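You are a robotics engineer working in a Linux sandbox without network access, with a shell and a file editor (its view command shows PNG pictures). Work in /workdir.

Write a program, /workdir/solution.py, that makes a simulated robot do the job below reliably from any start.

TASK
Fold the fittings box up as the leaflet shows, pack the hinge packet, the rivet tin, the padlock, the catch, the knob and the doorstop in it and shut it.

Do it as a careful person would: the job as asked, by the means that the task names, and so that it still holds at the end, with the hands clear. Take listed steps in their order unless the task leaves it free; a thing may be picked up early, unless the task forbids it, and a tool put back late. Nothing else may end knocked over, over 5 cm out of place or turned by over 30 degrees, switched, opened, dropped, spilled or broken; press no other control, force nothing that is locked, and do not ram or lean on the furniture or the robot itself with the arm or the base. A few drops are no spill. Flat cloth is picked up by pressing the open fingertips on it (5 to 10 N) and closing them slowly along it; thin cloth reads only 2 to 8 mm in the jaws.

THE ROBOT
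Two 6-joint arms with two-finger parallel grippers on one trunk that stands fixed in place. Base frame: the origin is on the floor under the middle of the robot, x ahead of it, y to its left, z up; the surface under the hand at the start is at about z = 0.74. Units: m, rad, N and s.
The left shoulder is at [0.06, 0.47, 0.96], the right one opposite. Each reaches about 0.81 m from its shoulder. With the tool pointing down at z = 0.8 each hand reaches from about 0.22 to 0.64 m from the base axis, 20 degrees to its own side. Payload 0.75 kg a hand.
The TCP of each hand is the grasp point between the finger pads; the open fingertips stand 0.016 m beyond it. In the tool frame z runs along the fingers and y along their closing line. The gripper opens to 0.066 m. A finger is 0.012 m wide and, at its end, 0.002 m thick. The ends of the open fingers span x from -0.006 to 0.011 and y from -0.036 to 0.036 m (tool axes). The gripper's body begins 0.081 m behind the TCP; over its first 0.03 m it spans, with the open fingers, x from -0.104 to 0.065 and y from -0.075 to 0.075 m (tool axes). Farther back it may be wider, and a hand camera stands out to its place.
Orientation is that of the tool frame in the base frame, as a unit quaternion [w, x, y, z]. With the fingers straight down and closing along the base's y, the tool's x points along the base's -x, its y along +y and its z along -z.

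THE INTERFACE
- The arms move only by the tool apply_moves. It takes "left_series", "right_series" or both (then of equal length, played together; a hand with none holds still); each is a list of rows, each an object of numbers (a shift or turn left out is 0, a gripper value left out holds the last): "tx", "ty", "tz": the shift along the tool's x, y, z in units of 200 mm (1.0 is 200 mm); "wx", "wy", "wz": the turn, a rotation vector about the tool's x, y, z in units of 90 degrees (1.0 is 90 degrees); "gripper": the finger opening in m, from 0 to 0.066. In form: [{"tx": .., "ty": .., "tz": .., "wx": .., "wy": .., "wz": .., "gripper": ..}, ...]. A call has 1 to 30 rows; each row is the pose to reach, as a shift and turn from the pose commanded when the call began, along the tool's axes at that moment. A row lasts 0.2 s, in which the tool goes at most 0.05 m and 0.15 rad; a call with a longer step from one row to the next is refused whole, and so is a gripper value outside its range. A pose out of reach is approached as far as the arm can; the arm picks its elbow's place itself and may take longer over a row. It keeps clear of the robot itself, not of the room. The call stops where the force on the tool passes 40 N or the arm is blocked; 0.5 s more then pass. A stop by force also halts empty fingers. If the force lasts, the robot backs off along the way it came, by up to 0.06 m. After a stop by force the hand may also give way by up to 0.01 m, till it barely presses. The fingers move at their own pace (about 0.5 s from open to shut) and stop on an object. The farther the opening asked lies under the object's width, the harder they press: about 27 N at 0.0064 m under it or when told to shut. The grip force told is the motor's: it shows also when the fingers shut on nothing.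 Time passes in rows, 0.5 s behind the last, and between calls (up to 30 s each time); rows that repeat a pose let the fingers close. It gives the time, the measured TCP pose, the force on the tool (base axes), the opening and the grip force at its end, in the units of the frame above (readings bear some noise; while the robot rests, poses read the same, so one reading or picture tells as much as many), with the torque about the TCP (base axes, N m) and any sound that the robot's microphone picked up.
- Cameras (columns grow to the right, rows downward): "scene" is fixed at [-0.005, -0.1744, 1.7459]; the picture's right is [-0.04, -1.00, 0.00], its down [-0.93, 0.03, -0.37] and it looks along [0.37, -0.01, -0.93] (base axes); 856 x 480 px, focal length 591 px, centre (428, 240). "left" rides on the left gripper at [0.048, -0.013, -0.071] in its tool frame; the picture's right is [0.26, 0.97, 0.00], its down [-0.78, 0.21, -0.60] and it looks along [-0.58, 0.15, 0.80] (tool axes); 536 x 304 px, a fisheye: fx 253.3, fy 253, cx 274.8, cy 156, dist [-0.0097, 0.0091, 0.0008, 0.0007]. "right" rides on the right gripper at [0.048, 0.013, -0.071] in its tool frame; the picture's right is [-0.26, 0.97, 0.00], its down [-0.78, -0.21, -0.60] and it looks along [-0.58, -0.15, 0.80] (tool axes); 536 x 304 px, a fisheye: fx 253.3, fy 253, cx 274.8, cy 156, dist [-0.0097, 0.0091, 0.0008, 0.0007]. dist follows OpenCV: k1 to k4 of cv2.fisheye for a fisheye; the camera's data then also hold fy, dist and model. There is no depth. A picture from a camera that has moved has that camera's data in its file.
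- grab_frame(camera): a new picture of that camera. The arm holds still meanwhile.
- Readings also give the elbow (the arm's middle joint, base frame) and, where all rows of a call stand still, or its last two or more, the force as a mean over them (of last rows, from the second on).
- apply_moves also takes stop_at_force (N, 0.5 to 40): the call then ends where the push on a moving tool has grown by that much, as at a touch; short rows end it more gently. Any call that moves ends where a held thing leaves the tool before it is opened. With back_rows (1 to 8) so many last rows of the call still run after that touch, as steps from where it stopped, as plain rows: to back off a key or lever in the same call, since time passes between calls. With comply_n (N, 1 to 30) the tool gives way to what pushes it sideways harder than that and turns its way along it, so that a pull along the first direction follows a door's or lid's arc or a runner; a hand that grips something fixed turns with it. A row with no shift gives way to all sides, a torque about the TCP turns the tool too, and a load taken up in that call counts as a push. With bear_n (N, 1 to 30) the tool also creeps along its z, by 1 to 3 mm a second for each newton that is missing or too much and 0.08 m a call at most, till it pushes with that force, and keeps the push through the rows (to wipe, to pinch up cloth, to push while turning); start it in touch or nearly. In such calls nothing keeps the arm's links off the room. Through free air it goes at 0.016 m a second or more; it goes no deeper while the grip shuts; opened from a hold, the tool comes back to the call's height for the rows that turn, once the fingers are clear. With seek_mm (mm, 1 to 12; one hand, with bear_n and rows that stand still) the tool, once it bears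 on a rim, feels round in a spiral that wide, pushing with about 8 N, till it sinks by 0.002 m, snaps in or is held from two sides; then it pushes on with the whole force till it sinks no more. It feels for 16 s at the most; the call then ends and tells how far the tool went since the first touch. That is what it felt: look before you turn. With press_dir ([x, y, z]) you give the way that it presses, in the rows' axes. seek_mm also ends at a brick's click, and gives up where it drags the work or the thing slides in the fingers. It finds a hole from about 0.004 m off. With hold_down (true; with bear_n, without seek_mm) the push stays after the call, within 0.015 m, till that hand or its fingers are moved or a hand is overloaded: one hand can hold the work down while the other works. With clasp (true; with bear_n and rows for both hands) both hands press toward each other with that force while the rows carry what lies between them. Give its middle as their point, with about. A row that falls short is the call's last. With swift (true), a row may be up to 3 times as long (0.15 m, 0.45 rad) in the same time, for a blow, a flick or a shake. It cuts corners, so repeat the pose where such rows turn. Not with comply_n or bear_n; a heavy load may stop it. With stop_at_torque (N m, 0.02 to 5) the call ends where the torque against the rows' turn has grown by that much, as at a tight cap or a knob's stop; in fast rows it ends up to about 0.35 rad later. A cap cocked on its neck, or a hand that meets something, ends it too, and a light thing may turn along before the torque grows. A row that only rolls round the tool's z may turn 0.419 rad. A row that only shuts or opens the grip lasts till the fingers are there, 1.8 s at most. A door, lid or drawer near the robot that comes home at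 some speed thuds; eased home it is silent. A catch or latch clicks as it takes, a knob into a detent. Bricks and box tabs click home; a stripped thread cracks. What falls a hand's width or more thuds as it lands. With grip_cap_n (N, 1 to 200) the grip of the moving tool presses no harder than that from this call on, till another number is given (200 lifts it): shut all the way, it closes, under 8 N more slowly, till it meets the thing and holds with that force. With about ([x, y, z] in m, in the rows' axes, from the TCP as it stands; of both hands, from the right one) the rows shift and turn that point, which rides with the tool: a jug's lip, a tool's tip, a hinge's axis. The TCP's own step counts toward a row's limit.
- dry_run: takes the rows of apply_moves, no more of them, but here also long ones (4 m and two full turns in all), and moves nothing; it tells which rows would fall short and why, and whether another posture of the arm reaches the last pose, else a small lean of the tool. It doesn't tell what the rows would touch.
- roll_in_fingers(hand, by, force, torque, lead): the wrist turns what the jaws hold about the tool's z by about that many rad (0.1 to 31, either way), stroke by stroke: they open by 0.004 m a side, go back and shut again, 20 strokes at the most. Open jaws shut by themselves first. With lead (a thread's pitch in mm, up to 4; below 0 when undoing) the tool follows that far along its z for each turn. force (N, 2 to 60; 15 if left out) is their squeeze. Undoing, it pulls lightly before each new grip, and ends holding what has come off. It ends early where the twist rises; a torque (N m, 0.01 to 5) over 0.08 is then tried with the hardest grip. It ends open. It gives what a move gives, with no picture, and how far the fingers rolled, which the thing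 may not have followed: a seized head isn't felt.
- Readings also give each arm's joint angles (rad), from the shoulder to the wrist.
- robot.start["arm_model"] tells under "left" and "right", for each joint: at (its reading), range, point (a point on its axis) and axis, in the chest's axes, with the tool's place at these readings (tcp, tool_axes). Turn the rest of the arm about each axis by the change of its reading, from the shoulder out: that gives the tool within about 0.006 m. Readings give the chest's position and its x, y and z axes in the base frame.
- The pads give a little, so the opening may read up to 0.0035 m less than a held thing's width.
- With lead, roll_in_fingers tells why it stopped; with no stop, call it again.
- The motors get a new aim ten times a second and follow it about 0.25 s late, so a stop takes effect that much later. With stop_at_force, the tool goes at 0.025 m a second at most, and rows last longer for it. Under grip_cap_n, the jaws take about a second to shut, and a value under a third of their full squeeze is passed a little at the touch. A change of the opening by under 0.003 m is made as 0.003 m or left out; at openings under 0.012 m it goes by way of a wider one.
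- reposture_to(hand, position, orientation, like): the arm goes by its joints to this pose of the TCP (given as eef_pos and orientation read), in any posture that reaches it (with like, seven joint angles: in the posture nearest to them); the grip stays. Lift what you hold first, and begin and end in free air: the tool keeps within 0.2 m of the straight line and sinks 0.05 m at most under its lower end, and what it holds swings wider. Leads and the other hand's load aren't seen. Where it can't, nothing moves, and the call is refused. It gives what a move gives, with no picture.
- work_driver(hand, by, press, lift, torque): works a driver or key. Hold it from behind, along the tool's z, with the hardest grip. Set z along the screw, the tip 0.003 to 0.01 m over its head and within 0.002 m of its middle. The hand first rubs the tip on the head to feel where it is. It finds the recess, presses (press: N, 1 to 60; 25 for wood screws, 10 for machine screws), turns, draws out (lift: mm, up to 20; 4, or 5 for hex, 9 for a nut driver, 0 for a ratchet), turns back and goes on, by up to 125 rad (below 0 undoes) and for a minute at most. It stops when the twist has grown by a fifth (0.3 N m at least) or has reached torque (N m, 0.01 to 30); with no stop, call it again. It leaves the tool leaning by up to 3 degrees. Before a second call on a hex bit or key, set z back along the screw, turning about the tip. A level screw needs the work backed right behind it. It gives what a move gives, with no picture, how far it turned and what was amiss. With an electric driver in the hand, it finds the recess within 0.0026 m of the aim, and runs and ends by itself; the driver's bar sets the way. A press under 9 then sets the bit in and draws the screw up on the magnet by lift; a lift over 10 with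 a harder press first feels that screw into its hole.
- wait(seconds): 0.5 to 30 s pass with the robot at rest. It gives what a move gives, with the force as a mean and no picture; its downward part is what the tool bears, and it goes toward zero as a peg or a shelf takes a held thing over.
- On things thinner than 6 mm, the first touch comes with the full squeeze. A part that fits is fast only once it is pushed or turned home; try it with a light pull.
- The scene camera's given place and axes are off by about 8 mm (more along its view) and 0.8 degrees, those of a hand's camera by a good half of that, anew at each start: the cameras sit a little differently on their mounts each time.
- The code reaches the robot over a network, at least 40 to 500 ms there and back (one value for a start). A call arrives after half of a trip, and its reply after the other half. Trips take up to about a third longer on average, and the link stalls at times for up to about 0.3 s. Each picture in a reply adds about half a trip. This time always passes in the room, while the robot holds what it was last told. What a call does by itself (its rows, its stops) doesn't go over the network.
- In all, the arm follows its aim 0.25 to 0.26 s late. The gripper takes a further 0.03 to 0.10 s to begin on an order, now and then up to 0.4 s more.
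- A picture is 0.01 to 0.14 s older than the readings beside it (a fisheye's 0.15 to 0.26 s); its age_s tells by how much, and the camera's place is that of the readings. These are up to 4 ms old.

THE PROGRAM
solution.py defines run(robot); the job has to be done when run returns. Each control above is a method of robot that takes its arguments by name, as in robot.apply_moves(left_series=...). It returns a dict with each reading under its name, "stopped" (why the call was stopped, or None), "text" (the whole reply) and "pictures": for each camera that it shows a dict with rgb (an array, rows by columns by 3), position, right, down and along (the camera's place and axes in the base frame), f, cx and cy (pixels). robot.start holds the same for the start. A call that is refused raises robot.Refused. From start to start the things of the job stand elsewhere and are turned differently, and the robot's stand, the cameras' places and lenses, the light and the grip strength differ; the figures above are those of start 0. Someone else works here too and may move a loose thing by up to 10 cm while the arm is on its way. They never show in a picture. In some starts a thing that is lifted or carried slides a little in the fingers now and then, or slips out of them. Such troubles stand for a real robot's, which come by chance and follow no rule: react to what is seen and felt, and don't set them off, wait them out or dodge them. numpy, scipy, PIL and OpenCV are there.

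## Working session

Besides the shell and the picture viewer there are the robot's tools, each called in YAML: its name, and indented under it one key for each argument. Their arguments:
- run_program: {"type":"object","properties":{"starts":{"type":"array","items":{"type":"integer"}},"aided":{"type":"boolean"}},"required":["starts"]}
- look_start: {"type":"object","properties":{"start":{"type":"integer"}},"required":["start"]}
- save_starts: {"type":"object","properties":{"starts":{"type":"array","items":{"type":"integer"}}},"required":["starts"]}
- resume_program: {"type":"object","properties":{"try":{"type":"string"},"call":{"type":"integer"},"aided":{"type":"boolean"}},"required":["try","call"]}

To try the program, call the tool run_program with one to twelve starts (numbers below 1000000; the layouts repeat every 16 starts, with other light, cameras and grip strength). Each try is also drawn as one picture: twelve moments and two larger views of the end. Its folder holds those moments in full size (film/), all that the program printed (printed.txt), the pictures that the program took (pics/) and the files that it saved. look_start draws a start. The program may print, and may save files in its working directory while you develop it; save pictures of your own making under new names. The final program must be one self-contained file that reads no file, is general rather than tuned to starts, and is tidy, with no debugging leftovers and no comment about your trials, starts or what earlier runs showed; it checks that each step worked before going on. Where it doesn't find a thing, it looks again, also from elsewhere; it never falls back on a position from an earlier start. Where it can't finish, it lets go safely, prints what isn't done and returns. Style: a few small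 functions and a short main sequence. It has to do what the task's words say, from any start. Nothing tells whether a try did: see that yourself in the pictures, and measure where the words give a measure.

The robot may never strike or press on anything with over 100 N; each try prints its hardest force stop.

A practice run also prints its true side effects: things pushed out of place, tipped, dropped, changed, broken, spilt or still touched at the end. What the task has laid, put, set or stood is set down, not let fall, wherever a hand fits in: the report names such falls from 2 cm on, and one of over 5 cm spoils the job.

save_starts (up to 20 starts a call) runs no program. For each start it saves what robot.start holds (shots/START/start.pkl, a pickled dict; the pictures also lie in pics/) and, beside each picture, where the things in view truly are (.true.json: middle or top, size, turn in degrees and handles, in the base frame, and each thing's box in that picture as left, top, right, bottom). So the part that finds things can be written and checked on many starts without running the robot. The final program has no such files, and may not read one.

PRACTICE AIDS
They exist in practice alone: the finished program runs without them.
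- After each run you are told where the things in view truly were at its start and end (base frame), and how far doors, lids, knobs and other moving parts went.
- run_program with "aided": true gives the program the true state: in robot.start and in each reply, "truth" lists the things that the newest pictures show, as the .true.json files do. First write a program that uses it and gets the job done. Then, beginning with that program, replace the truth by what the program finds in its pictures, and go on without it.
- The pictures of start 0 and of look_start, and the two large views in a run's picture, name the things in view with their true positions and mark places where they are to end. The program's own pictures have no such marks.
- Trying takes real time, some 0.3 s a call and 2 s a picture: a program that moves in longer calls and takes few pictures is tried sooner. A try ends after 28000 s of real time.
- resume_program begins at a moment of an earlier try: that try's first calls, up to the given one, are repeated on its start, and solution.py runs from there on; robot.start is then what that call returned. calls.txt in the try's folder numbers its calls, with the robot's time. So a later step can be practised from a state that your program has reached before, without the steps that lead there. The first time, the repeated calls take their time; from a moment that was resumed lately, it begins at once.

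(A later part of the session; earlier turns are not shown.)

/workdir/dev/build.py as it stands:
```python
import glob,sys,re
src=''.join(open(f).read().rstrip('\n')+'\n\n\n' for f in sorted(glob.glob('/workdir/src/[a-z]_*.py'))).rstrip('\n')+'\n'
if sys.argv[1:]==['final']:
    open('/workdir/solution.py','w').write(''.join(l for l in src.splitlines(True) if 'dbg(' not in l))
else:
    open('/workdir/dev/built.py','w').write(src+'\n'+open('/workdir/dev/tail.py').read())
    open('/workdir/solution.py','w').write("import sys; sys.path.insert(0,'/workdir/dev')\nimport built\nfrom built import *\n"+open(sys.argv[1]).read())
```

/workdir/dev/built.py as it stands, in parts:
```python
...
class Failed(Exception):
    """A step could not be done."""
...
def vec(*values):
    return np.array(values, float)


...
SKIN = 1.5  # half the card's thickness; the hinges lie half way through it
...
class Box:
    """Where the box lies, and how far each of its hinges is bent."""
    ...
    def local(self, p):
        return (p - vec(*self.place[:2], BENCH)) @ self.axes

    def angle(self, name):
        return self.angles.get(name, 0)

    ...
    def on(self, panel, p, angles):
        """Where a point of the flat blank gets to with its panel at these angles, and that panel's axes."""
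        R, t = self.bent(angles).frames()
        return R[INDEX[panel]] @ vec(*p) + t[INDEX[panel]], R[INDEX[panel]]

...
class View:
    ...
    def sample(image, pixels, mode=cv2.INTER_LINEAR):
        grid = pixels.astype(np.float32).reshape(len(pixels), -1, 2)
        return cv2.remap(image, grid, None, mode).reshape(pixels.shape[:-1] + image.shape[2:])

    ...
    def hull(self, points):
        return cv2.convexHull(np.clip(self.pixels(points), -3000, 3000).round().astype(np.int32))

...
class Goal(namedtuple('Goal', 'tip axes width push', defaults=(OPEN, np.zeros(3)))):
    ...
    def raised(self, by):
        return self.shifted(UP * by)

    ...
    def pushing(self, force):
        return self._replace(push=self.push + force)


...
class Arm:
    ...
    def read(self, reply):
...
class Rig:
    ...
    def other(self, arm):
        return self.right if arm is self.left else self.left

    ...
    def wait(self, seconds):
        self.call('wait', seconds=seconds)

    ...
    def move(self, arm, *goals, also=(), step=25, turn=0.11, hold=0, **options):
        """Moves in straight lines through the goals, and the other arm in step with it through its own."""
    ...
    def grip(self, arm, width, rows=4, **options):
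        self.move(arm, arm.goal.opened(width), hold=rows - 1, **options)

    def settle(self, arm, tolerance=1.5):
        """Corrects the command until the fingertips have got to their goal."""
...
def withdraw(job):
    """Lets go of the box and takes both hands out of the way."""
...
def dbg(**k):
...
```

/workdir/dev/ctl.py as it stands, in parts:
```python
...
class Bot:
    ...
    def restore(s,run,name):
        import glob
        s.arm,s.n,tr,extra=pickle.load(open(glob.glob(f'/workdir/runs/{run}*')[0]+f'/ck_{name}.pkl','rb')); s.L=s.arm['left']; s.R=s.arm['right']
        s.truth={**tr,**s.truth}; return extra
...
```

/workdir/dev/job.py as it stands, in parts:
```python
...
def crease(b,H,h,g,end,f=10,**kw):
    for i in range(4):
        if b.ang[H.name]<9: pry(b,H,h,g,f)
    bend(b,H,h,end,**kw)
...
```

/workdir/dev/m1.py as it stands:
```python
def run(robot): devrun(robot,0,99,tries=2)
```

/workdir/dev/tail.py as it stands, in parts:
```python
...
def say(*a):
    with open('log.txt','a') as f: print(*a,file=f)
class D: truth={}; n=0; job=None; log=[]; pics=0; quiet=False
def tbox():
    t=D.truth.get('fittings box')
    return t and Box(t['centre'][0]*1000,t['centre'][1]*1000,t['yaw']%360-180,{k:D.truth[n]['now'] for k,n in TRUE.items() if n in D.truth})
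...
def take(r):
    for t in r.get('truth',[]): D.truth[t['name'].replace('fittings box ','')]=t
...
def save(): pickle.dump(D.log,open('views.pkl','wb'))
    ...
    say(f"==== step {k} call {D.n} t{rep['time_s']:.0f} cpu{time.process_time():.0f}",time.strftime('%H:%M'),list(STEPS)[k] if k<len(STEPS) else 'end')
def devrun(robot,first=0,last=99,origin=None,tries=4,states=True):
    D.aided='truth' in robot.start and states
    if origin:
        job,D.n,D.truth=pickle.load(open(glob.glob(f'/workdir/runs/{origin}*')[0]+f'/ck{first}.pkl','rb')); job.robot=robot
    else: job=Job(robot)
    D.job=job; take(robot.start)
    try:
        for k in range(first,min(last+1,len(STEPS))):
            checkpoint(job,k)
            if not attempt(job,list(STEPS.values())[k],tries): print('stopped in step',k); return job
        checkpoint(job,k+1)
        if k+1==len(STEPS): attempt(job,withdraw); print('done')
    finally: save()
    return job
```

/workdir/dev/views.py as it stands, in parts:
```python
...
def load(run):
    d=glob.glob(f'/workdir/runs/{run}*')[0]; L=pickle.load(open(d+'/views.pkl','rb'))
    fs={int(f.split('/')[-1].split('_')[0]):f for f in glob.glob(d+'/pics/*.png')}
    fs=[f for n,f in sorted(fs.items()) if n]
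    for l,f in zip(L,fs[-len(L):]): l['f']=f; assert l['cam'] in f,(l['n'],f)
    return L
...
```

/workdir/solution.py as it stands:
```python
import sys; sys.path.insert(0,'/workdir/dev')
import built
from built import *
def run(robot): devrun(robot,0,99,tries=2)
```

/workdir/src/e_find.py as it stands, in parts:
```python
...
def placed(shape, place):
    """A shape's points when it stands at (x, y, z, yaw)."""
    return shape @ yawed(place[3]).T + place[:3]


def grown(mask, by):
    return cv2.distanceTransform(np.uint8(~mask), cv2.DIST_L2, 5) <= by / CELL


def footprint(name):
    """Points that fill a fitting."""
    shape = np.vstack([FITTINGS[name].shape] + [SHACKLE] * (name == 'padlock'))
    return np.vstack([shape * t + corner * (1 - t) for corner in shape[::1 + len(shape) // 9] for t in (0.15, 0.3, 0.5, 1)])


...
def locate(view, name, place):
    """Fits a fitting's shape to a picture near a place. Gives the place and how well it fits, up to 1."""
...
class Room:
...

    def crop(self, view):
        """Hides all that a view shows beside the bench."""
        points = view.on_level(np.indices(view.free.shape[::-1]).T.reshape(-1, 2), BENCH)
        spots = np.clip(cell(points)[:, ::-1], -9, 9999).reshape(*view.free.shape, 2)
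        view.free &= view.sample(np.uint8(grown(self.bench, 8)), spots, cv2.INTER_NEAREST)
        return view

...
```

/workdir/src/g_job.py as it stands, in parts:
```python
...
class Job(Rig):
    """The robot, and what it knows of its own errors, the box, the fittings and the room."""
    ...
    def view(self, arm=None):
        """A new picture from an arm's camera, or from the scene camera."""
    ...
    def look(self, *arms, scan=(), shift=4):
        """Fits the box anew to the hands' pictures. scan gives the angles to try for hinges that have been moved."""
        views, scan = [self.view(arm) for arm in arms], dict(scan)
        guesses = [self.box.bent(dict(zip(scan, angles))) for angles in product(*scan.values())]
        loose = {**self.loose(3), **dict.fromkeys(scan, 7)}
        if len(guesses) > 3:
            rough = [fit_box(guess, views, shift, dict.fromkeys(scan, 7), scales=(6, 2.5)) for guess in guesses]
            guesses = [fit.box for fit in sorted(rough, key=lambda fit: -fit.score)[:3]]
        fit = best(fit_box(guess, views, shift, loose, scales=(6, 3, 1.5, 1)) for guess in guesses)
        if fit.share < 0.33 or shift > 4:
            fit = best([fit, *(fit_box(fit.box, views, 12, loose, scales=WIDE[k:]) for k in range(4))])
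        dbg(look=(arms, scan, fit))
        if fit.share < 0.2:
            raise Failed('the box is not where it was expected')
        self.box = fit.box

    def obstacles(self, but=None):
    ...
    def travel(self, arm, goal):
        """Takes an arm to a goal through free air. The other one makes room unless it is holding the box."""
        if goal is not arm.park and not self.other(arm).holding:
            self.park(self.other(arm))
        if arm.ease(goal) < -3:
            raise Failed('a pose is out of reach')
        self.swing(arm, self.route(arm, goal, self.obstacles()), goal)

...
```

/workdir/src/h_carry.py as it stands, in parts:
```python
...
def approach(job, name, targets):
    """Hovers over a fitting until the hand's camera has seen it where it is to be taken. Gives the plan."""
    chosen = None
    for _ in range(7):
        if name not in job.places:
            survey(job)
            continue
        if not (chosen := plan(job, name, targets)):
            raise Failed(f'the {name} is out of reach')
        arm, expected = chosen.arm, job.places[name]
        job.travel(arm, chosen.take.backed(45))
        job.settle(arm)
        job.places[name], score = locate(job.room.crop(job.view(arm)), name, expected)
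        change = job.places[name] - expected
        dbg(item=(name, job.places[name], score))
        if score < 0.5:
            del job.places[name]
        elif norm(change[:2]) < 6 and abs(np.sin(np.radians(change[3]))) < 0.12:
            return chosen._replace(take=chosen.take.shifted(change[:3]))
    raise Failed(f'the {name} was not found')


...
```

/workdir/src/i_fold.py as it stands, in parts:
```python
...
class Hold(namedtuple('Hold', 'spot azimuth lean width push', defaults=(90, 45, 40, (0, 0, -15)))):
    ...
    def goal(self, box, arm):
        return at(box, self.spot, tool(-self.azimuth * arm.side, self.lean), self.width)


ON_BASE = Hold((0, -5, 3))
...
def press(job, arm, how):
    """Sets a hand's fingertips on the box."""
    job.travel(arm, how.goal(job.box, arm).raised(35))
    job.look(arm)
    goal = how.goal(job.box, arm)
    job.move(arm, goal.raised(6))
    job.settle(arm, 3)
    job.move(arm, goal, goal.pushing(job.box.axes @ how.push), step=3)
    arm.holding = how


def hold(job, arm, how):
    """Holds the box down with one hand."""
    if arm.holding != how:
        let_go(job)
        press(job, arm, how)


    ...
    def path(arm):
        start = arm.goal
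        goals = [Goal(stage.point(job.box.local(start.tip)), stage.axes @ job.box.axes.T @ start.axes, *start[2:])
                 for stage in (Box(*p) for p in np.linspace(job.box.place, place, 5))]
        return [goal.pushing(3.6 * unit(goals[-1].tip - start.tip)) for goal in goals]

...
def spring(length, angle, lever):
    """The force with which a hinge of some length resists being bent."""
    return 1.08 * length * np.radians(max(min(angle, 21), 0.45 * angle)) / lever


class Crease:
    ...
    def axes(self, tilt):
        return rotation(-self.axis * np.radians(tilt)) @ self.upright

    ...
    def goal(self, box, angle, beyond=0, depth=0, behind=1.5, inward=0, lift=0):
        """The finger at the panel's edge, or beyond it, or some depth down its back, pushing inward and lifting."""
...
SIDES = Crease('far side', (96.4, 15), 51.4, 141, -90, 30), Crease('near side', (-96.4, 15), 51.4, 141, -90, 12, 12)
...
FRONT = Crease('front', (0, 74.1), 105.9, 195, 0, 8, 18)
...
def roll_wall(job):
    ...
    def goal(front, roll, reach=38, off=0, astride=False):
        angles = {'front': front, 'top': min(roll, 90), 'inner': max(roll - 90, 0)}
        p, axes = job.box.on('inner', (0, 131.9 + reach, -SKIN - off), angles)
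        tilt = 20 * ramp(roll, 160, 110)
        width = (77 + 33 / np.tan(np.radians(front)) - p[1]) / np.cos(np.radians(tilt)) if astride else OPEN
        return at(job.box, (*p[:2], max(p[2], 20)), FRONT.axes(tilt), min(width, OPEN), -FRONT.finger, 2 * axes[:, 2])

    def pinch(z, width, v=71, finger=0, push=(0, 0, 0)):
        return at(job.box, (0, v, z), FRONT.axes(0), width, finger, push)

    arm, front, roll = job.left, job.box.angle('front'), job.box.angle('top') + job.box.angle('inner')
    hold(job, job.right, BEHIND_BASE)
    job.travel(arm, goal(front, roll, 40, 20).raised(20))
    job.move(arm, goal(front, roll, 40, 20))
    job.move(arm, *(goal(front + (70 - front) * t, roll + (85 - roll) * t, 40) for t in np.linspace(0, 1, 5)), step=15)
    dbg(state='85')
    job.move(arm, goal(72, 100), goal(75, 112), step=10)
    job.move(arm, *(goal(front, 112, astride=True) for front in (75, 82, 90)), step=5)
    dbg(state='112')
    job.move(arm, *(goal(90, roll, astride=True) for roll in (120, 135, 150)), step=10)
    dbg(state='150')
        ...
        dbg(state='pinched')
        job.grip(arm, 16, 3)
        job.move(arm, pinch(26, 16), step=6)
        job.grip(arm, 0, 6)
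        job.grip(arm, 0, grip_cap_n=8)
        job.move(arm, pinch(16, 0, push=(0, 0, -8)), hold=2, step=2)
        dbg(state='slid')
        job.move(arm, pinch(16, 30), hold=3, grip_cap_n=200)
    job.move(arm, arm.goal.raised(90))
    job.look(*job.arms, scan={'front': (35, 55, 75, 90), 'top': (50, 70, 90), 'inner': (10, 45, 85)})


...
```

```bash
cd /workdir && for r in runs/063*; do echo $r; grep TRIAL $r/log.txt | sed -e "s/'force': /f/; s/'tilt': /t/; s/'down': /d/; s/'rows': /r/; s/'lean': /l/; s/'extra': /x/; s/'pre': /p/; s/TRIAL //" | cut -c1-170; done
```

```text
runs/063_start1
far side {f10, t7, d5, r1, lNone, x0.2, p0} [ 5.3 -4.   1.1] [-1.6 -6.7  1.1] [ -5.5 -10.   16.7] angle 18.3 slip -0.6 [-2.  2.  1.]
far side {f6, t7, d5, r1, lNone, x0.2, p0} [ 4.9 -3.2  1.1] [-1.5 -4.5  0.9] [-5.9 -4.3 20.5] angle 26.0 slip -3.3 [0. 0. 0.]
far side {f10, t0, d5, r1, lNone, x0.2, p0} [ 3.  -2.5  3.2] [-4.5 -4.5  1.7] [-10.4  -4.3  19.2] angle 29.1 slip -9.1 [-1.  1.  1.]
far side {f10, t7, d5, r5, lNone, x0.2, p0} [ 2.3 -2.3  0.8] [-6.6 -4.6  2.1] [-13.1  -4.2  18.5] angle 32.4 slip -10.1 [-1.  1.  1.]
far side {f10, t7, d5, r1, lNone, x0, p0} [2.7 0.7 0.9] [-5.3 -1.9  1. ] [-12.2  -3.4  15.7] angle 31.7 slip -12.4 [-1.  0.  0.]
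far side {f10, t7, d5, r1, lNone, x0.2, p1} [ 3.7 -0.8  0.8] [-7.  -1.5  2.6] [-12.4  -1.1  15.4] angle 32.3 slip -13.1 [0. 0. 0.]
far side {f14, t7, d5, r1, lNone, x0.2, p0} [ 3.3 -2.4  1. ] [-6.6 -5.1  1. ] [-16.5  -4.6  19.4] angle 39.6 slip -14.8 [0. 1. 1.]
far side {f10, t7, d5, r1, l40, x0.2, p0} [-0.1  0.4  1.5] [-10.2  -1.8   1.2] [-28.1   3.9   9.3] angle 39.4 slip -25.1 [0. 0. 0.]
near side {f10, t7, d5, r1, lNone, x0.2, p0} [ 4.1  2.8 -1.3] [ 2.7  1.7 -1.1] [-1.5 -0.3 10.6] angle 14.0 slip -0.5 [ 0. -3.  0.]
near side {f6, t7, d5, r1, lNone, x0.2, p0} [ 4.5  2.4 -1.2] [-2.1  3.5 -0.8] [-27.    6.9  23.7] angle 0.0 slip 25.0 [1. 0. 0.]
near side {f10, t0, d5, r1, lNone, x0.2, p0} [3.2 0.5 0.9] [-1.6  0.4 -0.5] [-3.7  0.1 13.6] angle 16.7 slip -2.2 [0. 0. 0.]
near side {f10, t20, d5, r1, lNone, x0.2, p0} [ 3.   1.  -0.9] [-1.7  1.6 -0.5] [-4.7  1.1 17.9] angle 23.0 slip -1.4 [1. 0. 0.]
near side {f10, t7, d5, r5, lNone, x0.2, p0} [ 6.7 -0.2 -1.2] [-2.  -0.9 -0.7] [-8.2 -2.1 18.7] angle 29.9 slip -5.9 [ 0. -1.  0.]
near side {f10, t7, d5, r1, lNone, x0, p0} [ 5.4  2.2 -1.3] [-1.4  0.6 -0.8] [-9.1  0.4 18.7] angle 35.0 slip -9.7 [ 0. -1.  0.]
near side {f6, t20, d5, r1, lNone, x0, p0} [ 2.5  0.9 -0.9] [ 2.7  0.1 -0.8] [-11.1   4.6  14.3] angle 33.8 slip -13.6 [1. 0. 0.]
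near side {f10, t7, d5, r1, lNone, x0.2, p1} [ 3.4  2.4 -1.4] [-5.   0.8 -1. ] [-15.6   0.5  19.3] angle 41.8 slip -13.9 [0. 0. 0.]
near side {f14, t7, d5, r1, lNone, x0.2, p0} [ 3.6  3.2 -1.4] [-7.2  2.8 -0.2] [-38.2   5.5  26.1] angle 69.6 slip -21.7 [ 2. -1. -1.]
near side {f10, t7, d5, r1, l0, x0.2, p0} [ 4.7  0.4 -1.5] [-16.5   4.4  -0.3] [-34.6  12.1  14.1] angle 73.7 slip -34.8 [0. 0. 0.]
front {f5.5, t7, d5, r1, lNone, x0.2, p0} [ 4.7 -1.7 -0.1] [ 3.3 -1.3 -0.3] [-7.4 -0.6 34.5] angle 9.7 slip -0.4 [0. 0. 0.]
front {f3.3000000000000003, t7, d5, r1, lNone, x0.2, p0} [ 4.  -0.  -0.1] [ 0.4  0.2 -0.1] [-7.5  0.4 36.9] angle 12.5 slip -0.7 [1. 0. 0.]
front {f5.5, t0, d5, r1, lNone, x0.2, p0} [ 4.3 -2.2  1.9] [ 0.3 -1.3  0.8] [-28.6  -6.9  35.5] angle -0.0 slip 32.6 [0. 0. 0.]
front {f5.5, t20, d5, r1, lNone, x0.2, p0} [ 4.9 -0.4  0.8] [5.  0.8 0.6] [-7.7 -0.4 35.2] angle 9.6 slip -0.3 [0. 0. 0.]
front {f5.5, t7, d5, r5, lNone, x0.2, p0} [ 6.9 -1.6  0. ] [ 6.2 -0.4 -0.4] [-26.6  -4.7  38.3] angle -0.0 slip 38.2 [0. 0. 0.]
front {f5.5, t7, d5, r1, lNone, x0, p0} [ 4.8 -2.7 -0.1] [ 5.  -1.9 -0.2] [-26.2  -8.7  36.1] angle 0.2 slip 35.9 [0. 0. 0.]
front {f3.3000000000000003, t20, d5, r1, lNone, x0, p0} [ 5.8 -1.3  0.7] [ 5.8 -0.3  0.4] [-16.2  -3.5  39.4] angle 0.5 slip 37.6 [0. 0. 0.]
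front {f5.5, t7, d5, r1, lNone, x0.2, p1} [ 5.7 -2.7 -0. ] [ 0.1 -1.6 -0.1] [-7.8 -0.9 35.9] angle 11.2 slip -0.8 [1. 0. 0.]
front {f7.700000000000001, t7, d5, r1, lNone, x0.2, p0} [ 5.3 -1.1  0. ] [ 3.8 -0.9 -0.2] [-9.  -1.4 35.9] angle 8.0 slip -1.0 [0. 0. 0.]
front {f5.5, t7, d5, r1, l0, x0.2, p0} [5.3 0.2 0.1] [ 0.6  1.3 -0.1] [-8.3  1.5 35.9] angle 9.8 slip -1.4 [0. 0. 0.]
runs/063_start3
far side {f10, t7, d5, r1, lNone, x0.2, p0} [ 5.6 -4.2 -0.6] [-2.6 -5.1  0. ] [-7.  -8.7 16.5] angle 18.7 slip 0.5 [-2.  2.  1.]
far side {f6, t7, d5, r1, lNone, x0.2, p0} [ 4.2 -3.2 -0.7] [-2.8 -4.  -0.1] [-5.5 -4.1 15.4] angle 21.0 slip -2.4 [-1.  0.  0.]
far side {f10, t0, d5, r1, lNone, x0.2, p0} [ 5.  -2.2  2.3] [-3.8 -2.8  1.2] [-9.3 -3.8 19.9] angle 27.2 slip -6.1 [0. 1. 0.]
far side {f10, t7, d5, r5, lNone, x0.2, p0} [ 1.7 -0.5 -0.5] [-6.8 -2.8  0.1] [-12.2  -2.3  16.2] angle 28.3 slip -7.8 [-1.  1.  1.]
far side {f10, t7, d5, r1, lNone, x0, p0} [ 2.6 -0.3 -0.5] [-7.4 -5.3 -0.1] [-12.1  -5.6  13.5] angle 26.9 slip -9.4 [-1.  2.  1.]
far side {f10, t7, d5, r1, lNone, x0.2, p1} [ 3.4  1.5 -0.7] [-7.7  0.8  2.3] [-14.1   1.1  17.5] angle 33.0 slip -10.1 [0. 0. 0.]
far side {f14, t7, d5, r1, lNone, x0.2, p0} [ 2.9 -1.2 -0.6] [-7.1 -2.8 -0. ] [-17.3  -3.8  19.4] angle 37.7 slip -11.7 [0. 1. 1.]
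far side {f10, t7, d5, r1, l40, x0.2, p0} [ 0.9 -1.6 -0.5] [-8.5 -3.2 -0. ] [-17.8  -3.4  11.6] angle 29.4 slip -13.4 [1. 0. 0.]
near side {f6, t7, d5, r1, lNone, x0.2, p0} [4.5 0.1 0.5] [0.  0.2 0.3] [-3.1  0.4 16.8] angle 19.7 slip -1.1 [0. 0. 0.]
near side {f10, t0, d5, r1, lNone, x0.2, p0} [3.6 0.3 2.3] [-2.5 -0.9 -0. ] [-6.1 -0.7 17. ] angle 22.0 slip -4.6 [ 1. -2.  0.]
near side {f10, t20, d5, r1, lNone, x0.2, p0} [3.7 0.5 0.7] [-1.4  2.1  0.9] [-6.3  2.4 18.3] angle 26.6 slip -5.6 [1. 0. 0.]
near side {f10, t7, d5, r5, lNone, x0.2, p0} [ 4.9 -2.2  0.4] [-0.6 -2.4  0.3] [-7.8 -3.4 18.2] angle 30.6 slip -8.6 [ 0. -2.  0.]
near side {f10, t7, d5, r1, lNone, x0, p0} [4.8 1.1 0.1] [-2.4  0.3  0.2] [-10.3   0.3  18.8] angle 34.5 slip -10.7 [0. 1. 0.]
near side {f6, t20, d5, r1, lNone, x0, p0} [5.3 2.6 0.9] [2.5 2.1 0.9] [-11.4   6.   17.2] angle 35.5 slip -13.8 [0. 0. 0.]
near side {f10, t7, d5, r1, lNone, x0.2, p1} [4.6 0.7 0.4] [-4.9  1.   0.5] [-18.9  -0.4  21.3] angle 46.6 slip -16.9 [0. 0. 0.]
near side {f14, t7, d5, r1, lNone, x0.2, p0} [3.8 0.  0.2] [-6.5  1.3  0.2] [-37.8   4.5  28.1] angle 71.4 slip -21.8 [ 1. -1. -1.]
near side {f10, t7, d5, r1, l0, x0.2, p0} [3.3 0.1 0.1] [-27.3   6.7   0.6] [-34.   10.8  15.9] angle 73.0 slip -34.4 [0. 0. 0.]
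front {f5.5, t7, d5, r1, lNone, x0.2, p0} [ 5.2 -1.6 -1.3] [-1.1 -3.1 -1.1] [-25.6  -6.6  40.9] angle 0.4 slip 41.7 [0. 0. 0.]
front {f3.3000000000000003, t7, d5, r1, lNone, x0.2, p0} [ 4.2 -1.2 -1.3] [ 2.9 -1.  -1.1] [-19.1  -1.3  38. ] angle -0.0 slip 39.2 [0. 0. 0.]
front {f5.5, t0, d5, r1, lNone, x0.2, p0} [ 3.4 -4.1  0.7] [-1.  -2.6  0.1] [-29.   -7.4  37. ] angle 0.3 slip 33.9 [ 0. -1.  0.]
front {f5.5, t20, d5, r1, lNone, x0.2, p0} [ 3.8 -0.7 -0.8] [-1.5 -1.4 -0.6] [-10.2  -1.8  37.8] angle 13.9 slip -2.1 [0. 0. 0.]
front {f5.5, t7, d5, r5, lNone, x0.2, p0} [ 6.1 -2.5 -1.3] [ 0.6 -3.  -1. ] [-9.3 -1.8 36.7] angle 12.1 slip -0.7 [0. 0. 0.]
front {f5.5, t7, d5, r1, lNone, x0, p0} [ 6.5 -1.8 -1.4] [ 1.9 -1.1 -1. ] [-7.  -1.1 33.8] angle 11.4 slip 0.3 [1. 0. 0.]
front {f3.3000000000000003, t20, d5, r1, lNone, x0, p0} [ 3.6 -2.1 -0.9] [ 2.5 -1.5 -0.6] [-16.1  -3.5  39. ] angle -0.1 slip 38.3 [0. 0. 0.]
front {f5.5, t7, d5, r1, lNone, x0.2, p1} [ 4.4  0.6 -1.4] [-1.3  0.4 -0.9] [-8.4  1.  35.4] angle 12.3 slip -0.8 [ 0.  0. -1.]
front {f7.700000000000001, t7, d5, r1, lNone, x0.2, p0} [ 3.7  0.7 -1.5] [-1.3  0.6 -1.2] [-35.   -9.3  39.2] angle 0.6 slip 40.1 [0. 0. 0.]
front {f5.5, t7, d5, r1, l0, x0.2, p0} [ 4.  -1.  -1.4] [-0.4 -1.  -1.2] [-7.6 -0.2 34.3] angle 9.9 slip -0.0 [0. 0. 0.]
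runs/063_start5
far side {f10, t7, d5, r1, lNone, x0.2, p0} [ 4.9 -3.   1.2] [-4.3 -6.2  1.6] [-7.4 -7.6 17.5] angle 18.8 slip -0.3 [-2.  1.  1.]
far side {f6, t7, d5, r1, lNone, x0.2, p0} [2.9 1.5 1.3] [-3.3 -1.1  1.5] [-7.2 -2.2 17.4] angle 22.2 slip -3.4 [-1.  1.  0.]
far side {f10, t0, d5, r1, lNone, x0.2, p0} [3.4 0.9 3.5] [-3.9 -0.4  2.5] [-8.6 -2.1 18.5] angle 24.6 slip -6.6 [-1.  1.  1.]
far side {f10, t7, d5, r5, lNone, x0.2, p0} [ 3.9 -2.4  1.2] [-6.  -3.7  1.7] [-10.9  -3.9  17.2] angle 26.2 slip -6.8 [0. 0. 0.]
far side {f10, t7, d5, r1, lNone, x0, p0} [2.9 0.6 1.2] [-5.8 -2.9  1.4] [-10.6  -4.2  15.1] angle 25.9 slip -8.8 [-1.  1.  1.]
far side {f10, t7, d5, r1, lNone, x0.2, p1} [ 3.5 -2.9  1.5] [-7.7 -5.1  4.1] [-12.8  -5.2  17.2] angle 29.5 slip -9.8 [0. 0. 0.]
far side {f14, t7, d5, r1, lNone, x0.2, p0} [ 5.2 -1.2  1.4] [-6.2 -2.2  1.7] [-13.9  -3.3  18.4] angle 32.5 slip -10.8 [0. 0. 1.]
far side {f10, t7, d5, r1, l40, x0.2, p0} [ 5.3 -1.9  1.7] [-6.6 -4.1  1.7] [-15.1  -4.2  14. ] angle 28.2 slip -12.2 [2. 0. 0.]
near side {f10, t7, d5, r1, lNone, x0.2, p0} [5.9 1.1 0.1] [ 1.1 -0.4  0.1] [-0.8 -0.9 13.3] angle 15.4 slip -0.5 [-1. -2.  0.]
near side {f6, t7, d5, r1, lNone, x0.2, p0} [ 4.2  1.8 -0. ] [1.4 0.6 0.2] [-25.8   7.7  22. ] angle 0.4 slip 21.7 [0. 0. 0.]
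near side {f10, t0, d5, r1, lNone, x0.2, p0} [4.5 0.4 2.2] [-1.2 -1.   0.7] [-3.1 -1.2 14. ] angle 15.7 slip -2.2 [ 0. -1.  0.]
near side {f10, t20, d5, r1, lNone, x0.2, p0} [4.9 1.5 0.7] [-0.9  2.3  0.7] [-3.7  2.3 17.7] angle 21.1 slip -1.7 [0. 0. 0.]
near side {f10, t7, d5, r5, lNone, x0.2, p0} [ 5.9  0.9 -0.1] [-1.7 -0.2  0.3] [-6.  -0.9 16.7] angle 23.7 slip -4.0 [ 0. -1.  0.]
near side {f10, t7, d5, r1, lNone, x0, p0} [7.4 1.4 0.1] [-2.8  1.1  0.4] [-7.   0.4 16.2] angle 26.0 slip -6.5 [1. 0. 0.]
near side {f6, t20, d5, r1, lNone, x0, p0} [5.6 2.6 0.6] [1.1 1.1 0.7] [-5.8  1.9 15.8] angle 26.5 slip -7.9 [0. 0. 0.]
near side {f10, t7, d5, r1, lNone, x0.2, p1} [ 6.   2.2 -0.1] [-1.9  0.7 -0.1] [-8.6  0.4 18.7] angle 32.3 slip -9.0 [0. 0. 0.]
near side {f14, t7, d5, r1, lNone, x0.2, p0} [ 4.7  1.3 -0. ] [-4.   1.5  0.2] [-37.1   4.4  26.5] angle 67.4 slip -21.9 [ 1. -1.  0.]
near side {f10, t7, d5, r1, l0, x0.2, p0} [ 5.3  2.2 -0.4] [-19.    4.8   0. ] [-33.3  11.9  16.1] angle 72.1 slip -33.4 [0. 0. 0.]
```

```bash
cd /workdir && python3 dev/views.py 064_start0 31,33 2 x
```

```text
(no output)
```

View /workdir/tmp/a.png

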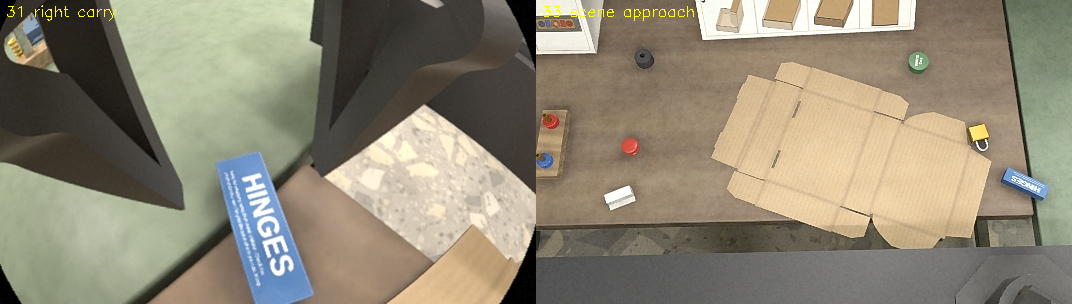

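```bash
cd /workdir && grep -l "slid" runs/0[1-5]*/printed.txt; for f in $(grep -l "slid" runs/0[1-5]*/printed.txt | tail -2); do echo $f; grep -B14 -A12 "slid" $f | cut -c1-260; done
```

```text
runs/044_start3/printed.txt
runs/044_start3/printed.txt
85        t243 box 398,73,0,-179/0 front=79 top=68 inner=5 near_fear=97 far_fear=96 l[ 4 81 60] e[0 0 0] F[-6  7  6] r[  0 -55   3] e[-1 -6 -2] F[ 1  1 26]
112       t244 box 398,73,0,-179/0 front=83 top=92 inner=10 near_fear=96 far_fear=97 l[ 4 72 40] e[ 0 -2  1] F[-5  5  6] r[  0 -55   3] e[-1 -6 -2] F[ 1  1 26]
112       t246 box 398,73,0,-179/0 front=81 top=83 inner=32 near_fear=89 far_fear=90 l[ 8 58 35] e[4 4 2] F[-6  7 11] r[  0 -55   3] e[-1 -6 -2] F[ 1  2 26]
   !! stopped in row 3 (left hand): the held thing left the tool; the commanded pose is now the measured one
150       t249 box 398,74,0,-179/0 front=88 top=94 inner=51 near_fear=90 far_fear=90 l[ 7 61 22] e[ 2 -1  2] F[-3  2  0] r[  0 -54   4] e[-1 -6 -2] F[-6 -6 21]
   near -5 call 160
low       t250 box 398,74,0,-179/0 front=89 top=96 inner=49 near_fear=90 far_fear=90 l[11 59 19] e[6 0 9] F[-9 12  6] r[  0 -54   3] e[-1 -6 -2] F[-5 -6 22]
shut      t253 box 399,73,1,-179/1 front=89 top=82 inner=84 near_fear=90 far_fear=90 l[12 66 21] e[ 7 -5 10] F[ 7 -7 -5] r[  1 -54   3] e[-1 -6 -2] F[-5 -7 24]
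0.0165
   !! stopped in row 3 (left hand): the held thing left the tool; the commanded pose is now the measured one
shut      t260 box 396,75,1,-178/0 front=90 top=73 inner=99 near_fear=90 far_fear=90 l[ 8 71 34] e[4 0 7] F[ 6 -5 -1] r[ -1 -53   3] e[-2 -5 -2] F[ 7  8 17]
0.0112
slid      t264 box 396,75,0,-178/0 front=89 top=73 inner=98 near_fear=90 far_fear=90 l[ 8 70 23] e[ 4 -1  7] F[ 1  0 14] r[ -1 -54   3] e[-2 -5 -2] F[ 6  7 16]
held      t265 box 397,74,1,-179/0 front=90 top=70 inner=110 near_fear=90 far_fear=90 l[ 9 71 24] e[5 0 7] F[ 0  2 -2] r[ -1 -54   3] e[-2 -6 -2] F[ 5  5 18]
carried   t278 box 389,117,1,180/0 front=90 top=72 inner=109 l[11 71 23] e[1 0 6] F[-2  0 22] r[ -59 -538  244] e[ 0 -1  4] F[7 1 0]
   !! heard: click, click
press     t291 box 389,118,3,180/2 front=90 top=82 inner=97 near=89 far=89 near_fear=90 far_fear=90 l[ 0 64 54] e[0 0 0] F[ 5 -3 18] r[ -60 -540  244] e[-1 -2  4] F[ 4  1 -1]
rest      t292 box 386,122,1,-180/0 front=90 top=83 inner=96 near=89 far=89 near_fear=90 far_fear=90 l[  3  60 102] e[0 0 2] F[ 0 -1 -7] r[ -57 -544  244] e[-1 -2  4] F[4 1 0]
CKPT rolled call 190
in        t308 box 387,122,1,179/0 far_wing=1 l[  -3 -182    6] e[-3  1  0] F[-9  3 17] r[  98 -206    6] e[-5 -5  0] F[26 10 -8]
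pried     t310 box 388,121,1,179/0 far_wing=13 l[  -5 -183    6] e[-5  0  0] F[-9  3 17] r[  55 -185   29] e[-38  16  -5] F[ 7  6 -2]
set       t312 box 388,122,1,179/0 far_wing=13 l[  -4 -182    6] e[-5  0  0] F[-2 -1 18] r[ 107 -199   46] e[0 0 2] F[-14  -8   3]
bent      t318 box 388,122,1,179/0 far_wing=163 l[  -4 -181    6] e[-5  0  0] F[ 1 -3 17] r[  46 -202   18] e[-10  -1  -8] F[4 3 6]
bent      t326 box 387,122,1,179/0 far_wing=130 l[  -4 -181    6] e[-5  0  0] F[ 0 -3 19] r[  59 -202   29] e[ 4 -1  3] F[ 4  3 -4]
rest      t330 box 387,122,1,179/0 far_wing=84 l[  -3 -181    6] e[-5  0  0] F[ 1 -4 18] r[  73 -198  101] e[1 3 8] F[ 1  1 -6]
```

```bash
cd /workdir && python3 dev/views.py 064_start3 148,154,188,202,236,238 2
```

```text
(no output)
```

View /workdir/tmp/a.png

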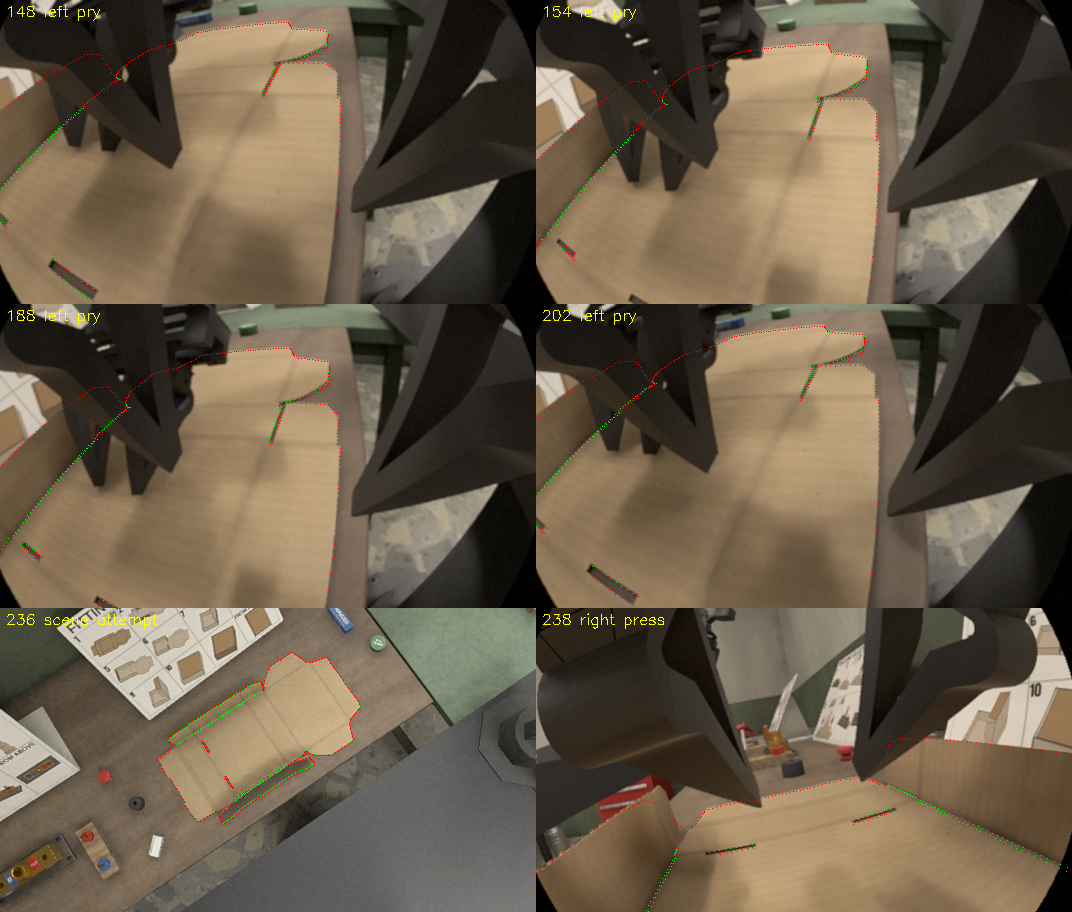

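```bash
cd /workdir && python3 - <<'E'
import re
def sub(f,a,b,n=1):
    s=open(f).read(); assert s.count(a)>=1,(f,a); open(f,'w').write(s.replace(a,b) if n==0 else s.replace(a,b,n))
sub('src/g_job.py','''        """Fits the box anew to the hands' pictures. scan gives the angles to try for hinges that have been moved."""
        views, scan = [self.view(arm) for arm in arms], dict(scan)
''','''        """Fits the box anew to the hands' pictures. scan names the hinges to measure, and other angles to try."""
        views = [self.view(arm) for arm in arms]
        scan = {name: [*angles] or [self.box.angle(name)] for name, angles in dict(scan).items()}
''')
sub('src/g_job.py','''            raise Failed('the box is not where it was expected')
        self.box = fit.box
''','''            raise Failed('the box is not where it was expected')
        self.box = Box(*fit.box.place, {**self.box.angles, **{name: fit.box.angle(name) for name in scan}})
''')
sub('src/e_find.py','''    def crop(self, view):
        """Hides all that a view shows beside the bench."""''','''    def crop(self, view, but):
        """Hides all that a view shows beside the bench, but for a thing given by its points."""''')
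sub('src/e_find.py','''        view.free &= view.sample(np.uint8(grown(self.bench, 8)), spots, cv2.INTER_NEAREST)
''','''        bench = view.sample(np.uint8(grown(self.bench, 8)), spots, cv2.INTER_NEAREST)
        view.free &= cv2.dilate(cv2.fillConvexPoly(bench, view.hull(but), 1), np.ones((15, 15)))
''')
sub('src/h_carry.py','''        job.places[name], score = locate(job.room.crop(job.view(arm)), name, expected)
''','''        view = job.room.crop(job.view(arm), placed(footprint(name), expected))
        job.places[name], score = locate(view, name, expected)
''')
sub('src/i_fold.py','''        job.look(arm)
        job.box.angles[name] = start = job.box.angle(name) or 1
''','''        job.look(arm, scan={name: ()})
        start = job.box.angle(name)
''')
sub('dev/tail.py','''def devrun(robot,first=0,last=99,origin=None,tries=4,states=True):
    D.aided='truth' in robot.start and states
    if origin:
        job,D.n,D.truth=pickle.load(open(glob.glob(f'/workdir/runs/{origin}*')[0]+f'/ck{first}.pkl','rb')); job.robot=robot
    else: job=Job(robot)
    D.job=job; take(robot.start)
''','''def restore(robot,states=True):
    D.aided='truth' in robot.start and states; t=robot.start['time_s']; job,first=Job(robot),0
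    if t>1:
        for f in sorted(glob.glob('/workdir/runs/*/log.txt'),reverse=True):
            for k,n,tt in re.findall(r'==== step (\\d+) call (\\d+) t(\\d+)',open(f).read()):
                if abs(int(tt)-t)<1.1 and not first and os.path.exists(f.replace('log.txt',f'ck{k}.pkl')):
                    j,n,truth=pickle.load(open(f.replace('log.txt',f'ck{k}.pkl'),'rb'))
                    if all(np.allclose(j.reply[h+'_joint angles'],robot.start[h+'_joint angles'],atol=0.004) for h in('left','right')):
                        job,D.n,D.truth,first=j,n,truth,int(k); job.robot=robot; say('restored',f,k)
        assert first
    D.job=job; take(robot.start)
    return job,first
def devrun(robot,last=99,tries=4,states=True,begun=None):
    job,first=begun or restore(robot,states)
''')
E
echo "def run(robot): devrun(robot,99,tries=2)" > dev/m1.py
cat > dev/m3.py <<'E'
def corner(arm,crease,box):
    c=vec(-4.5*np.clip(8*arm.axes[2,0],-1,1),crease.finger*arm.width/2,0); p=box.local(arm.tip+arm.axes@c)-crease.point
    return vec(p@crease.outward-crease.reach,p@crease.axis,p[2]+SKIN)
def trial(job,arm,crease,force=10,tilt=12,down=(5,5,5),rows=1,extra=2,top=12,brace=0.5,wait=0):
    c=deepcopy(crease); c.scoop=tilt
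    held=job.other(arm).goal
    def braced(a): return held.pushing(job.box.axes@c.outward*brace*force*np.cos(np.radians(a)))
    job.travel(arm,c.goal(job.box,0,beyond=5).raised(8)); job.settle(arm,1); job.look(arm); box=job.box; t0=tbox()
    job.move(arm,c.goal(box,0,beyond=4).raised(3),c.goal(box,0,beyond=4,lift=-down[0]),step=2); p0=corner(arm,c,box)
    job.move(arm,c.goal(box,0,inward=force,lift=-down[1]),c.goal(box,0,inward=force,lift=-down[2]),also=[braced(0)],step=2); p1=corner(arm,c,box)
    if wait: job.wait(wait)
    A=np.linspace(0,top,rows+1)[1:]
    job.move(arm,*(c.goal(box,a,behind=1,inward=force,lift=spring(c.length,a,c.reach)+extra) for a in A),also=[braced(a) for a in A],step=30); p2=corner(arm,c,box)
    job.view(arm); t=tbox(); a=t.angle(c.name)
    z=t.on({'front':'inner'}.get(c.name,c.name),(*(c.point+c.outward*c.reach)[:2],-SKIN),{})[0][2]
    say('TRIAL',c.name,f'f{force} t{tilt} d{down} r{rows} x{extra} b{brace}',p0,p1,p2,f'angle {a:.1f} slip {p2[2]-p0[2]-z:.1f}',t.place-t0.place)
    job.move(arm,c.goal(box,top),c.goal(box,top,beyond=15),also=[held])
def run(robot):
    job,k=restore(robot)
    try:
        hold(job,job.right,ON_BASE)
        V=[dict(down=(5,3,1),extra=1),{},dict(tilt=7),dict(down=(5,5,0)),dict(force=13),dict(force=13,down=(5,3,1),extra=1),dict(tilt=20),dict(down=(3,3.5,3.5)),dict(tilt=3,force=13),dict(tilt=20,force=13,down=(8,8,8))]
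        for v in V:
            try: trial(job,job.left,SIDES[1],**v)
            except Failed as e: say('F',e); withdraw(job); hold(job,job.right,ON_BASE)
    finally: save()
E
python3 dev/build.py dev/m3.py; grep "==== step [25]" runs/064*/log.txt
```

```text
runs/064_start3/log.txt:==== step 2 call 114 t261 cpu27 16:58 the side walls
runs/064_start3/log.txt:==== step 5 call 352 t646 cpu47 17:08 locking the front wall
runs/064_start5/log.txt:==== step 2 call 168 t314 cpu29 16:59 the side walls
runs/064_start8/log.txt:==== step 2 call 139 t301 cpu27 16:59 the side walls
runs/064_start8/log.txt:==== step 5 call 387 t697 cpu44 17:09 locking the front wall
```

```bash
cd /workdir && python3 - <<'E'
s=open('src/i_fold.py').read()
a=s.index("    job.travel(arm, goal(front, roll, 40, 20).raised(20))"); b=s.index("    job.move(arm, arm.goal.raised(90))\n    job.look(*job.arms, scan={'front': (35, 55")
s=s[:a]+'''    job.travel(arm, goal(front, roll, 30, 20).raised(20))
    job.move(arm, goal(front, roll, 30, 20))
    job.settle(arm, 2)
    job.move(arm, *(goal(front + (70 - front) * t, roll + (85 - roll) * t, 30 + 8 * t) for t in np.linspace(0, 1, 5)), step=15)
    dbg(state='85')
    job.move(arm, goal(72, 100), goal(75, 112), step=10)
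    job.move(arm, *(goal(front, 112, astride=True) for front in (75, 82, 90)), step=5)
    dbg(state='112')
    job.move(arm, *(goal(90, roll, astride=True) for roll in (120, 135, 150, 160)), step=10)
    dbg(state='160')
    if norm(arm.tip - arm.goal.tip) < 20:
        for _ in range(4):
            job.grip(arm, max(arm.width, 16) + 3, 3)
            job.move(arm, pinch(9, arm.goal.width, 76, FRONT.finger), step=3)
            dbg(state='low')
            z = job.box.local(arm.tip)[2]
            job.move(arm, pinch(z, arm.goal.width, 76, FRONT.finger), pinch(z, 12), pinch(z, 0, push=(0, 0, 3)), hold=8)
            dbg(state='pinched')
        job.move(arm, pinch(z, 30), hold=3)
'''+s[b:]
s=s.replace("(*p[:2], max(p[2], 20))","(*p[:2], max(p[2], 12))")
open('src/i_fold.py','w').write(s)
s=open('dev/m3.py').read()
s=s.replace("    job,k=restore(robot)\n","    job,k=restore(robot)\n    if k==5: return devrun(robot,6,1,begun=(job,k))\n")
open('dev/m3.py','w').write(s)
E
python3 dev/build.py dev/m3.py
```

```text
(no output)
```

resume_program:
  try: "064_start5"
  call: 168
  aided: true

```text
start 5: the program ran to its end; ended at 452 s after 113 calls; force stops 1, the hardest at 40 N; side effects: order box is still touched; picture: runs/065_start5/film.png
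truly, at the start (base frame, m): fittings box middle [0.464, -0.002, 0.741], turned -176.0 degrees; hinge packet middle [0.381, -0.353, 0.75], turned -104.0 degrees; fittings box inside top [0.465, -0.004, 0.743], turned -176.0 degrees; rivet tin middle [0.305, -0.367, 0.75], turned -108.0 degrees; padlock middle [0.607, -0.329, 0.748], turned 4.0 degrees; catch middle [0.686, 0.251, 0.748], turned 113.0 degrees; knob middle [0.532, 0.274, 0.752], turned -39.0 degrees; doorstop middle [0.324, 0.209, 0.751], turned 148.0 degrees; water tube middle [0.363, 0.735, 0.783], turned -90.0 degrees; electrode cap middle [0.351, 0.645, 0.752], turned -90.0 degrees; flat hinge middle [0.331, 0.935, 0.759], turned -90.0 degrees; fittings box right lid wing middle [0.367, -0.207, 0.741], turned to 0.0 degrees (shut 90.0, open 0.0); fittings box right back ear middle [0.349, -0.11, 0.741], turned to 0.0 degrees (shut 90.0, open 0.0); fittings box right side middle [0.343, -0.011, 0.741], turned to 0.0 degrees (shut 90.0, open 0.0); fittings box lid middle [0.478, -0.196, 0.741], turned to 0.0 degrees (shut 90.0, open 0.0); fittings box back wall middle [0.471, -0.102, 0.741], turned to -0.0 degrees (shut 90.0, open 0.0)
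truly, at the end (base frame, m): fittings box middle [0.434, 0.074, 0.741], turned 178.0 degrees; hinge packet middle [0.476, -0.386, 0.75], turned -89.0 degrees; fittings box inside top [0.434, 0.072, 0.743], turned 178.0 degrees; rivet tin middle [0.305, -0.367, 0.75], turned -108.0 degrees; padlock middle [0.566, -0.387, 0.748], turned 0.0 degrees; catch middle [0.686, 0.251, 0.748], turned 113.0 degrees; knob middle [0.546, 0.324, 0.752], turned -35.0 degrees; fittings box right side middle [0.312, 0.078, 0.742], turned to 0.3 degrees (shut 90.0, open 0.0); fittings box back wall middle [0.431, -0.026, 0.742], turned to 0.2 degrees (shut 90.0, open 0.0); fittings box right front ear middle [0.315, 0.178, 0.742], turned to 0.3 degrees (shut 90.0, open 0.0); fittings box right back ear middle [0.309, -0.022, 0.742], turned to 0.9 degrees (shut 90.0, open 0.0); fittings box front wall middle [0.437, 0.174, 0.742], turned to 0.2 degrees (shut 90.0, open 0.0); fittings box left side middle [0.556, 0.07, 0.742], turned to 0.3 degrees (shut 90.0, open 0.0); fittings box wall top middle [0.438, 0.203, 0.742], turned to 0.1 degrees (shut 90.0, open 0.0); fittings box left back ear middle [0.553, -0.029, 0.742], turned to 0.1 degrees (shut 90.0, open 0.0); fittings box inner wall middle [0.439, 0.231, 0.742], turned to -0.0 degrees (shut 90.0, open 0.0)
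truly, parts that move: fittings box right lid wing turns from 90 (shut) to 0 (open) degrees: 0 at the start, 0 to 0.1 on the way, 0.1 at the end; fittings box right back ear turns from 90 (shut) to 0 (open) degrees: 0 at the start, 0 to 0.9 on the way, 0.9 at the end; fittings box right side turns from 90 (shut) to 0 (open) degrees: 0 at the start, 0 to 12.5 on the way, 0.3 at the end; fittings box lid turns from 90 (shut) to 0 (open) degrees: 0 at the start, 0 to 0 on the way, -0 at the end; fittings box back wall turns from 90 (shut) to 0 (open) degrees: -0 at the start, -0.1 to 0.2 on the way, 0.2 at the end; fittings box inner wall turns from 90 (shut) to 0 (open) degrees: -0 at the start, -0 to -0 on the way, -0 at the end; fittings box wall top turns from 90 (shut) to 0 (open) degrees: -0 at the start, -0 to 0.4 on the way, 0.1 at the end; fittings box front wall turns from 90 (shut) to 0 (open) degrees: -0 at the start, -0.1 to 0.9 on the way, 0.2 at the end
```

resume_program:
  try: "064_start3"
  call: 352
  aided: true

```text
start 3: the program ran to its end; ended at 718 s after 58 calls; force stops 0; side effects: order box is still touched; picture: runs/066_start3/film.png
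truly, at the start (base frame, m): fittings box middle [0.431, 0.046, 0.741], turned 175.0 degrees; hinge packet middle [0.342, -0.304, 0.75], turned -164.0 degrees; fittings box inside top [0.431, 0.045, 0.743], turned 175.0 degrees; rivet tin middle [0.45, -0.361, 0.75], turned 37.0 degrees; padlock middle [0.686, -0.288, 0.748], turned 63.0 degrees; catch middle [0.304, 0.286, 0.748], turned -53.0 degrees; knob middle [0.542, 0.375, 0.752], turned 35.0 degrees; doorstop middle [0.468, 0.294, 0.751], turned -63.0 degrees; fittings box right front ear middle [0.318, 0.157, 0.741], turned to -0.0 degrees (shut 90.0, open 0.0); fittings box inner wall middle [0.445, 0.203, 0.741], turned to -0.0 degrees (shut 90.0, open 0.0); fittings box wall top middle [0.442, 0.174, 0.741], turned to -0.0 degrees (shut 90.0, open 0.0); fittings box front wall middle [0.44, 0.146, 0.741], turned to -0.0 degrees (shut 90.0, open 0.0); fittings box right lid wing middle [0.302, -0.14, 0.741], turned to 0.0 degrees (shut 90.0, open 0.0); fittings box lid middle [0.413, -0.147, 0.741], turned to 0.0 degrees (shut 90.0, open 0.0); fittings box right back ear middle [0.3, -0.041, 0.741], turned to 0.0 degrees (shut 90.0, open 0.0); fittings box right side middle [0.309, 0.058, 0.741], turned to 0.0 degrees (shut 90.0, open 0.0)
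truly, at the end (base frame, m): fittings box middle [0.396, 0.043, 0.741], turned -178.0 degrees; hinge packet middle [0.559, -0.323, 0.75], turned -179.0 degrees; fittings box inside top [0.396, 0.042, 0.743], turned -178.0 degrees; rivet tin middle [0.45, -0.361, 0.75], turned 37.0 degrees; padlock middle [0.686, -0.288, 0.748], turned 63.0 degrees; catch middle [0.335, 0.36, 0.748], turned -45.0 degrees; knob middle [0.542, 0.375, 0.752], turned 35.0 degrees; doorstop middle [0.445, 0.346, 0.751], turned -64.0 degrees; fittings box back wall middle [0.4, -0.056, 0.742], turned to 0.4 degrees (shut 90.0, open 0.0); fittings box wall top middle [0.394, 0.114, 0.794], turned to 69.8 degrees (shut 90.0, open 0.0); fittings box inner wall middle [0.394, 0.11, 0.77], turned to 107.7 degrees (shut 90.0, open 0.0); fittings box front wall middle [0.393, 0.118, 0.767], turned to 89.7 degrees (shut 90.0, open 0.0); fittings box left back ear middle [0.497, -0.052, 0.767], turned to -0.4 degrees (shut 90.0, open 0.0); fittings box right side middle [0.3, 0.04, 0.767], turned to 90.3 degrees (shut 90.0, open 0.0); fittings box right back ear middle [0.295, -0.059, 0.767], turned to -18.1 degrees (shut 90.0, open 0.0); fittings box left side middle [0.493, 0.047, 0.767], turned to 88.3 degrees (shut 90.0, open 0.0)
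truly, parts that move: fittings box right front ear turns from 90 (shut) to 0 (open) degrees: -0 at the start, -38.5 to 136.5 on the way, 89.6 at the end; fittings box inner wall turns from 90 (shut) to 0 (open) degrees: -0 at the start, -0.1 to 110.3 on the way, 107.7 at the end; fittings box wall top turns from 90 (shut) to 0 (open) degrees: -0 at the start, -0.4 to 97.6 on the way, 69.8 at the end; fittings box front wall turns from 90 (shut) to 0 (open) degrees: -0 at the start, -0 to 91 on the way, 89.7 at the end; fittings box right lid wing turns from 90 (shut) to 0 (open) degrees: 0 at the start, 0 to 0.5 on the way, 0.4 at the end; fittings box lid turns from 90 (shut) to 0 (open) degrees: 0 at the start, -0.1 to 0.1 on the way, -0.1 at the end; fittings box right back ear turns from 90 (shut) to 0 (open) degrees: 0 at the start, -38.5 to 0.4 on the way, -18.1 at the end; fittings box right side turns from 90 (shut) to 0 (open) degrees: 0 at the start, 0 to 149.2 on the way, 90.3 at the end
Trouble: the tabs do not click
stopped in step 5
```

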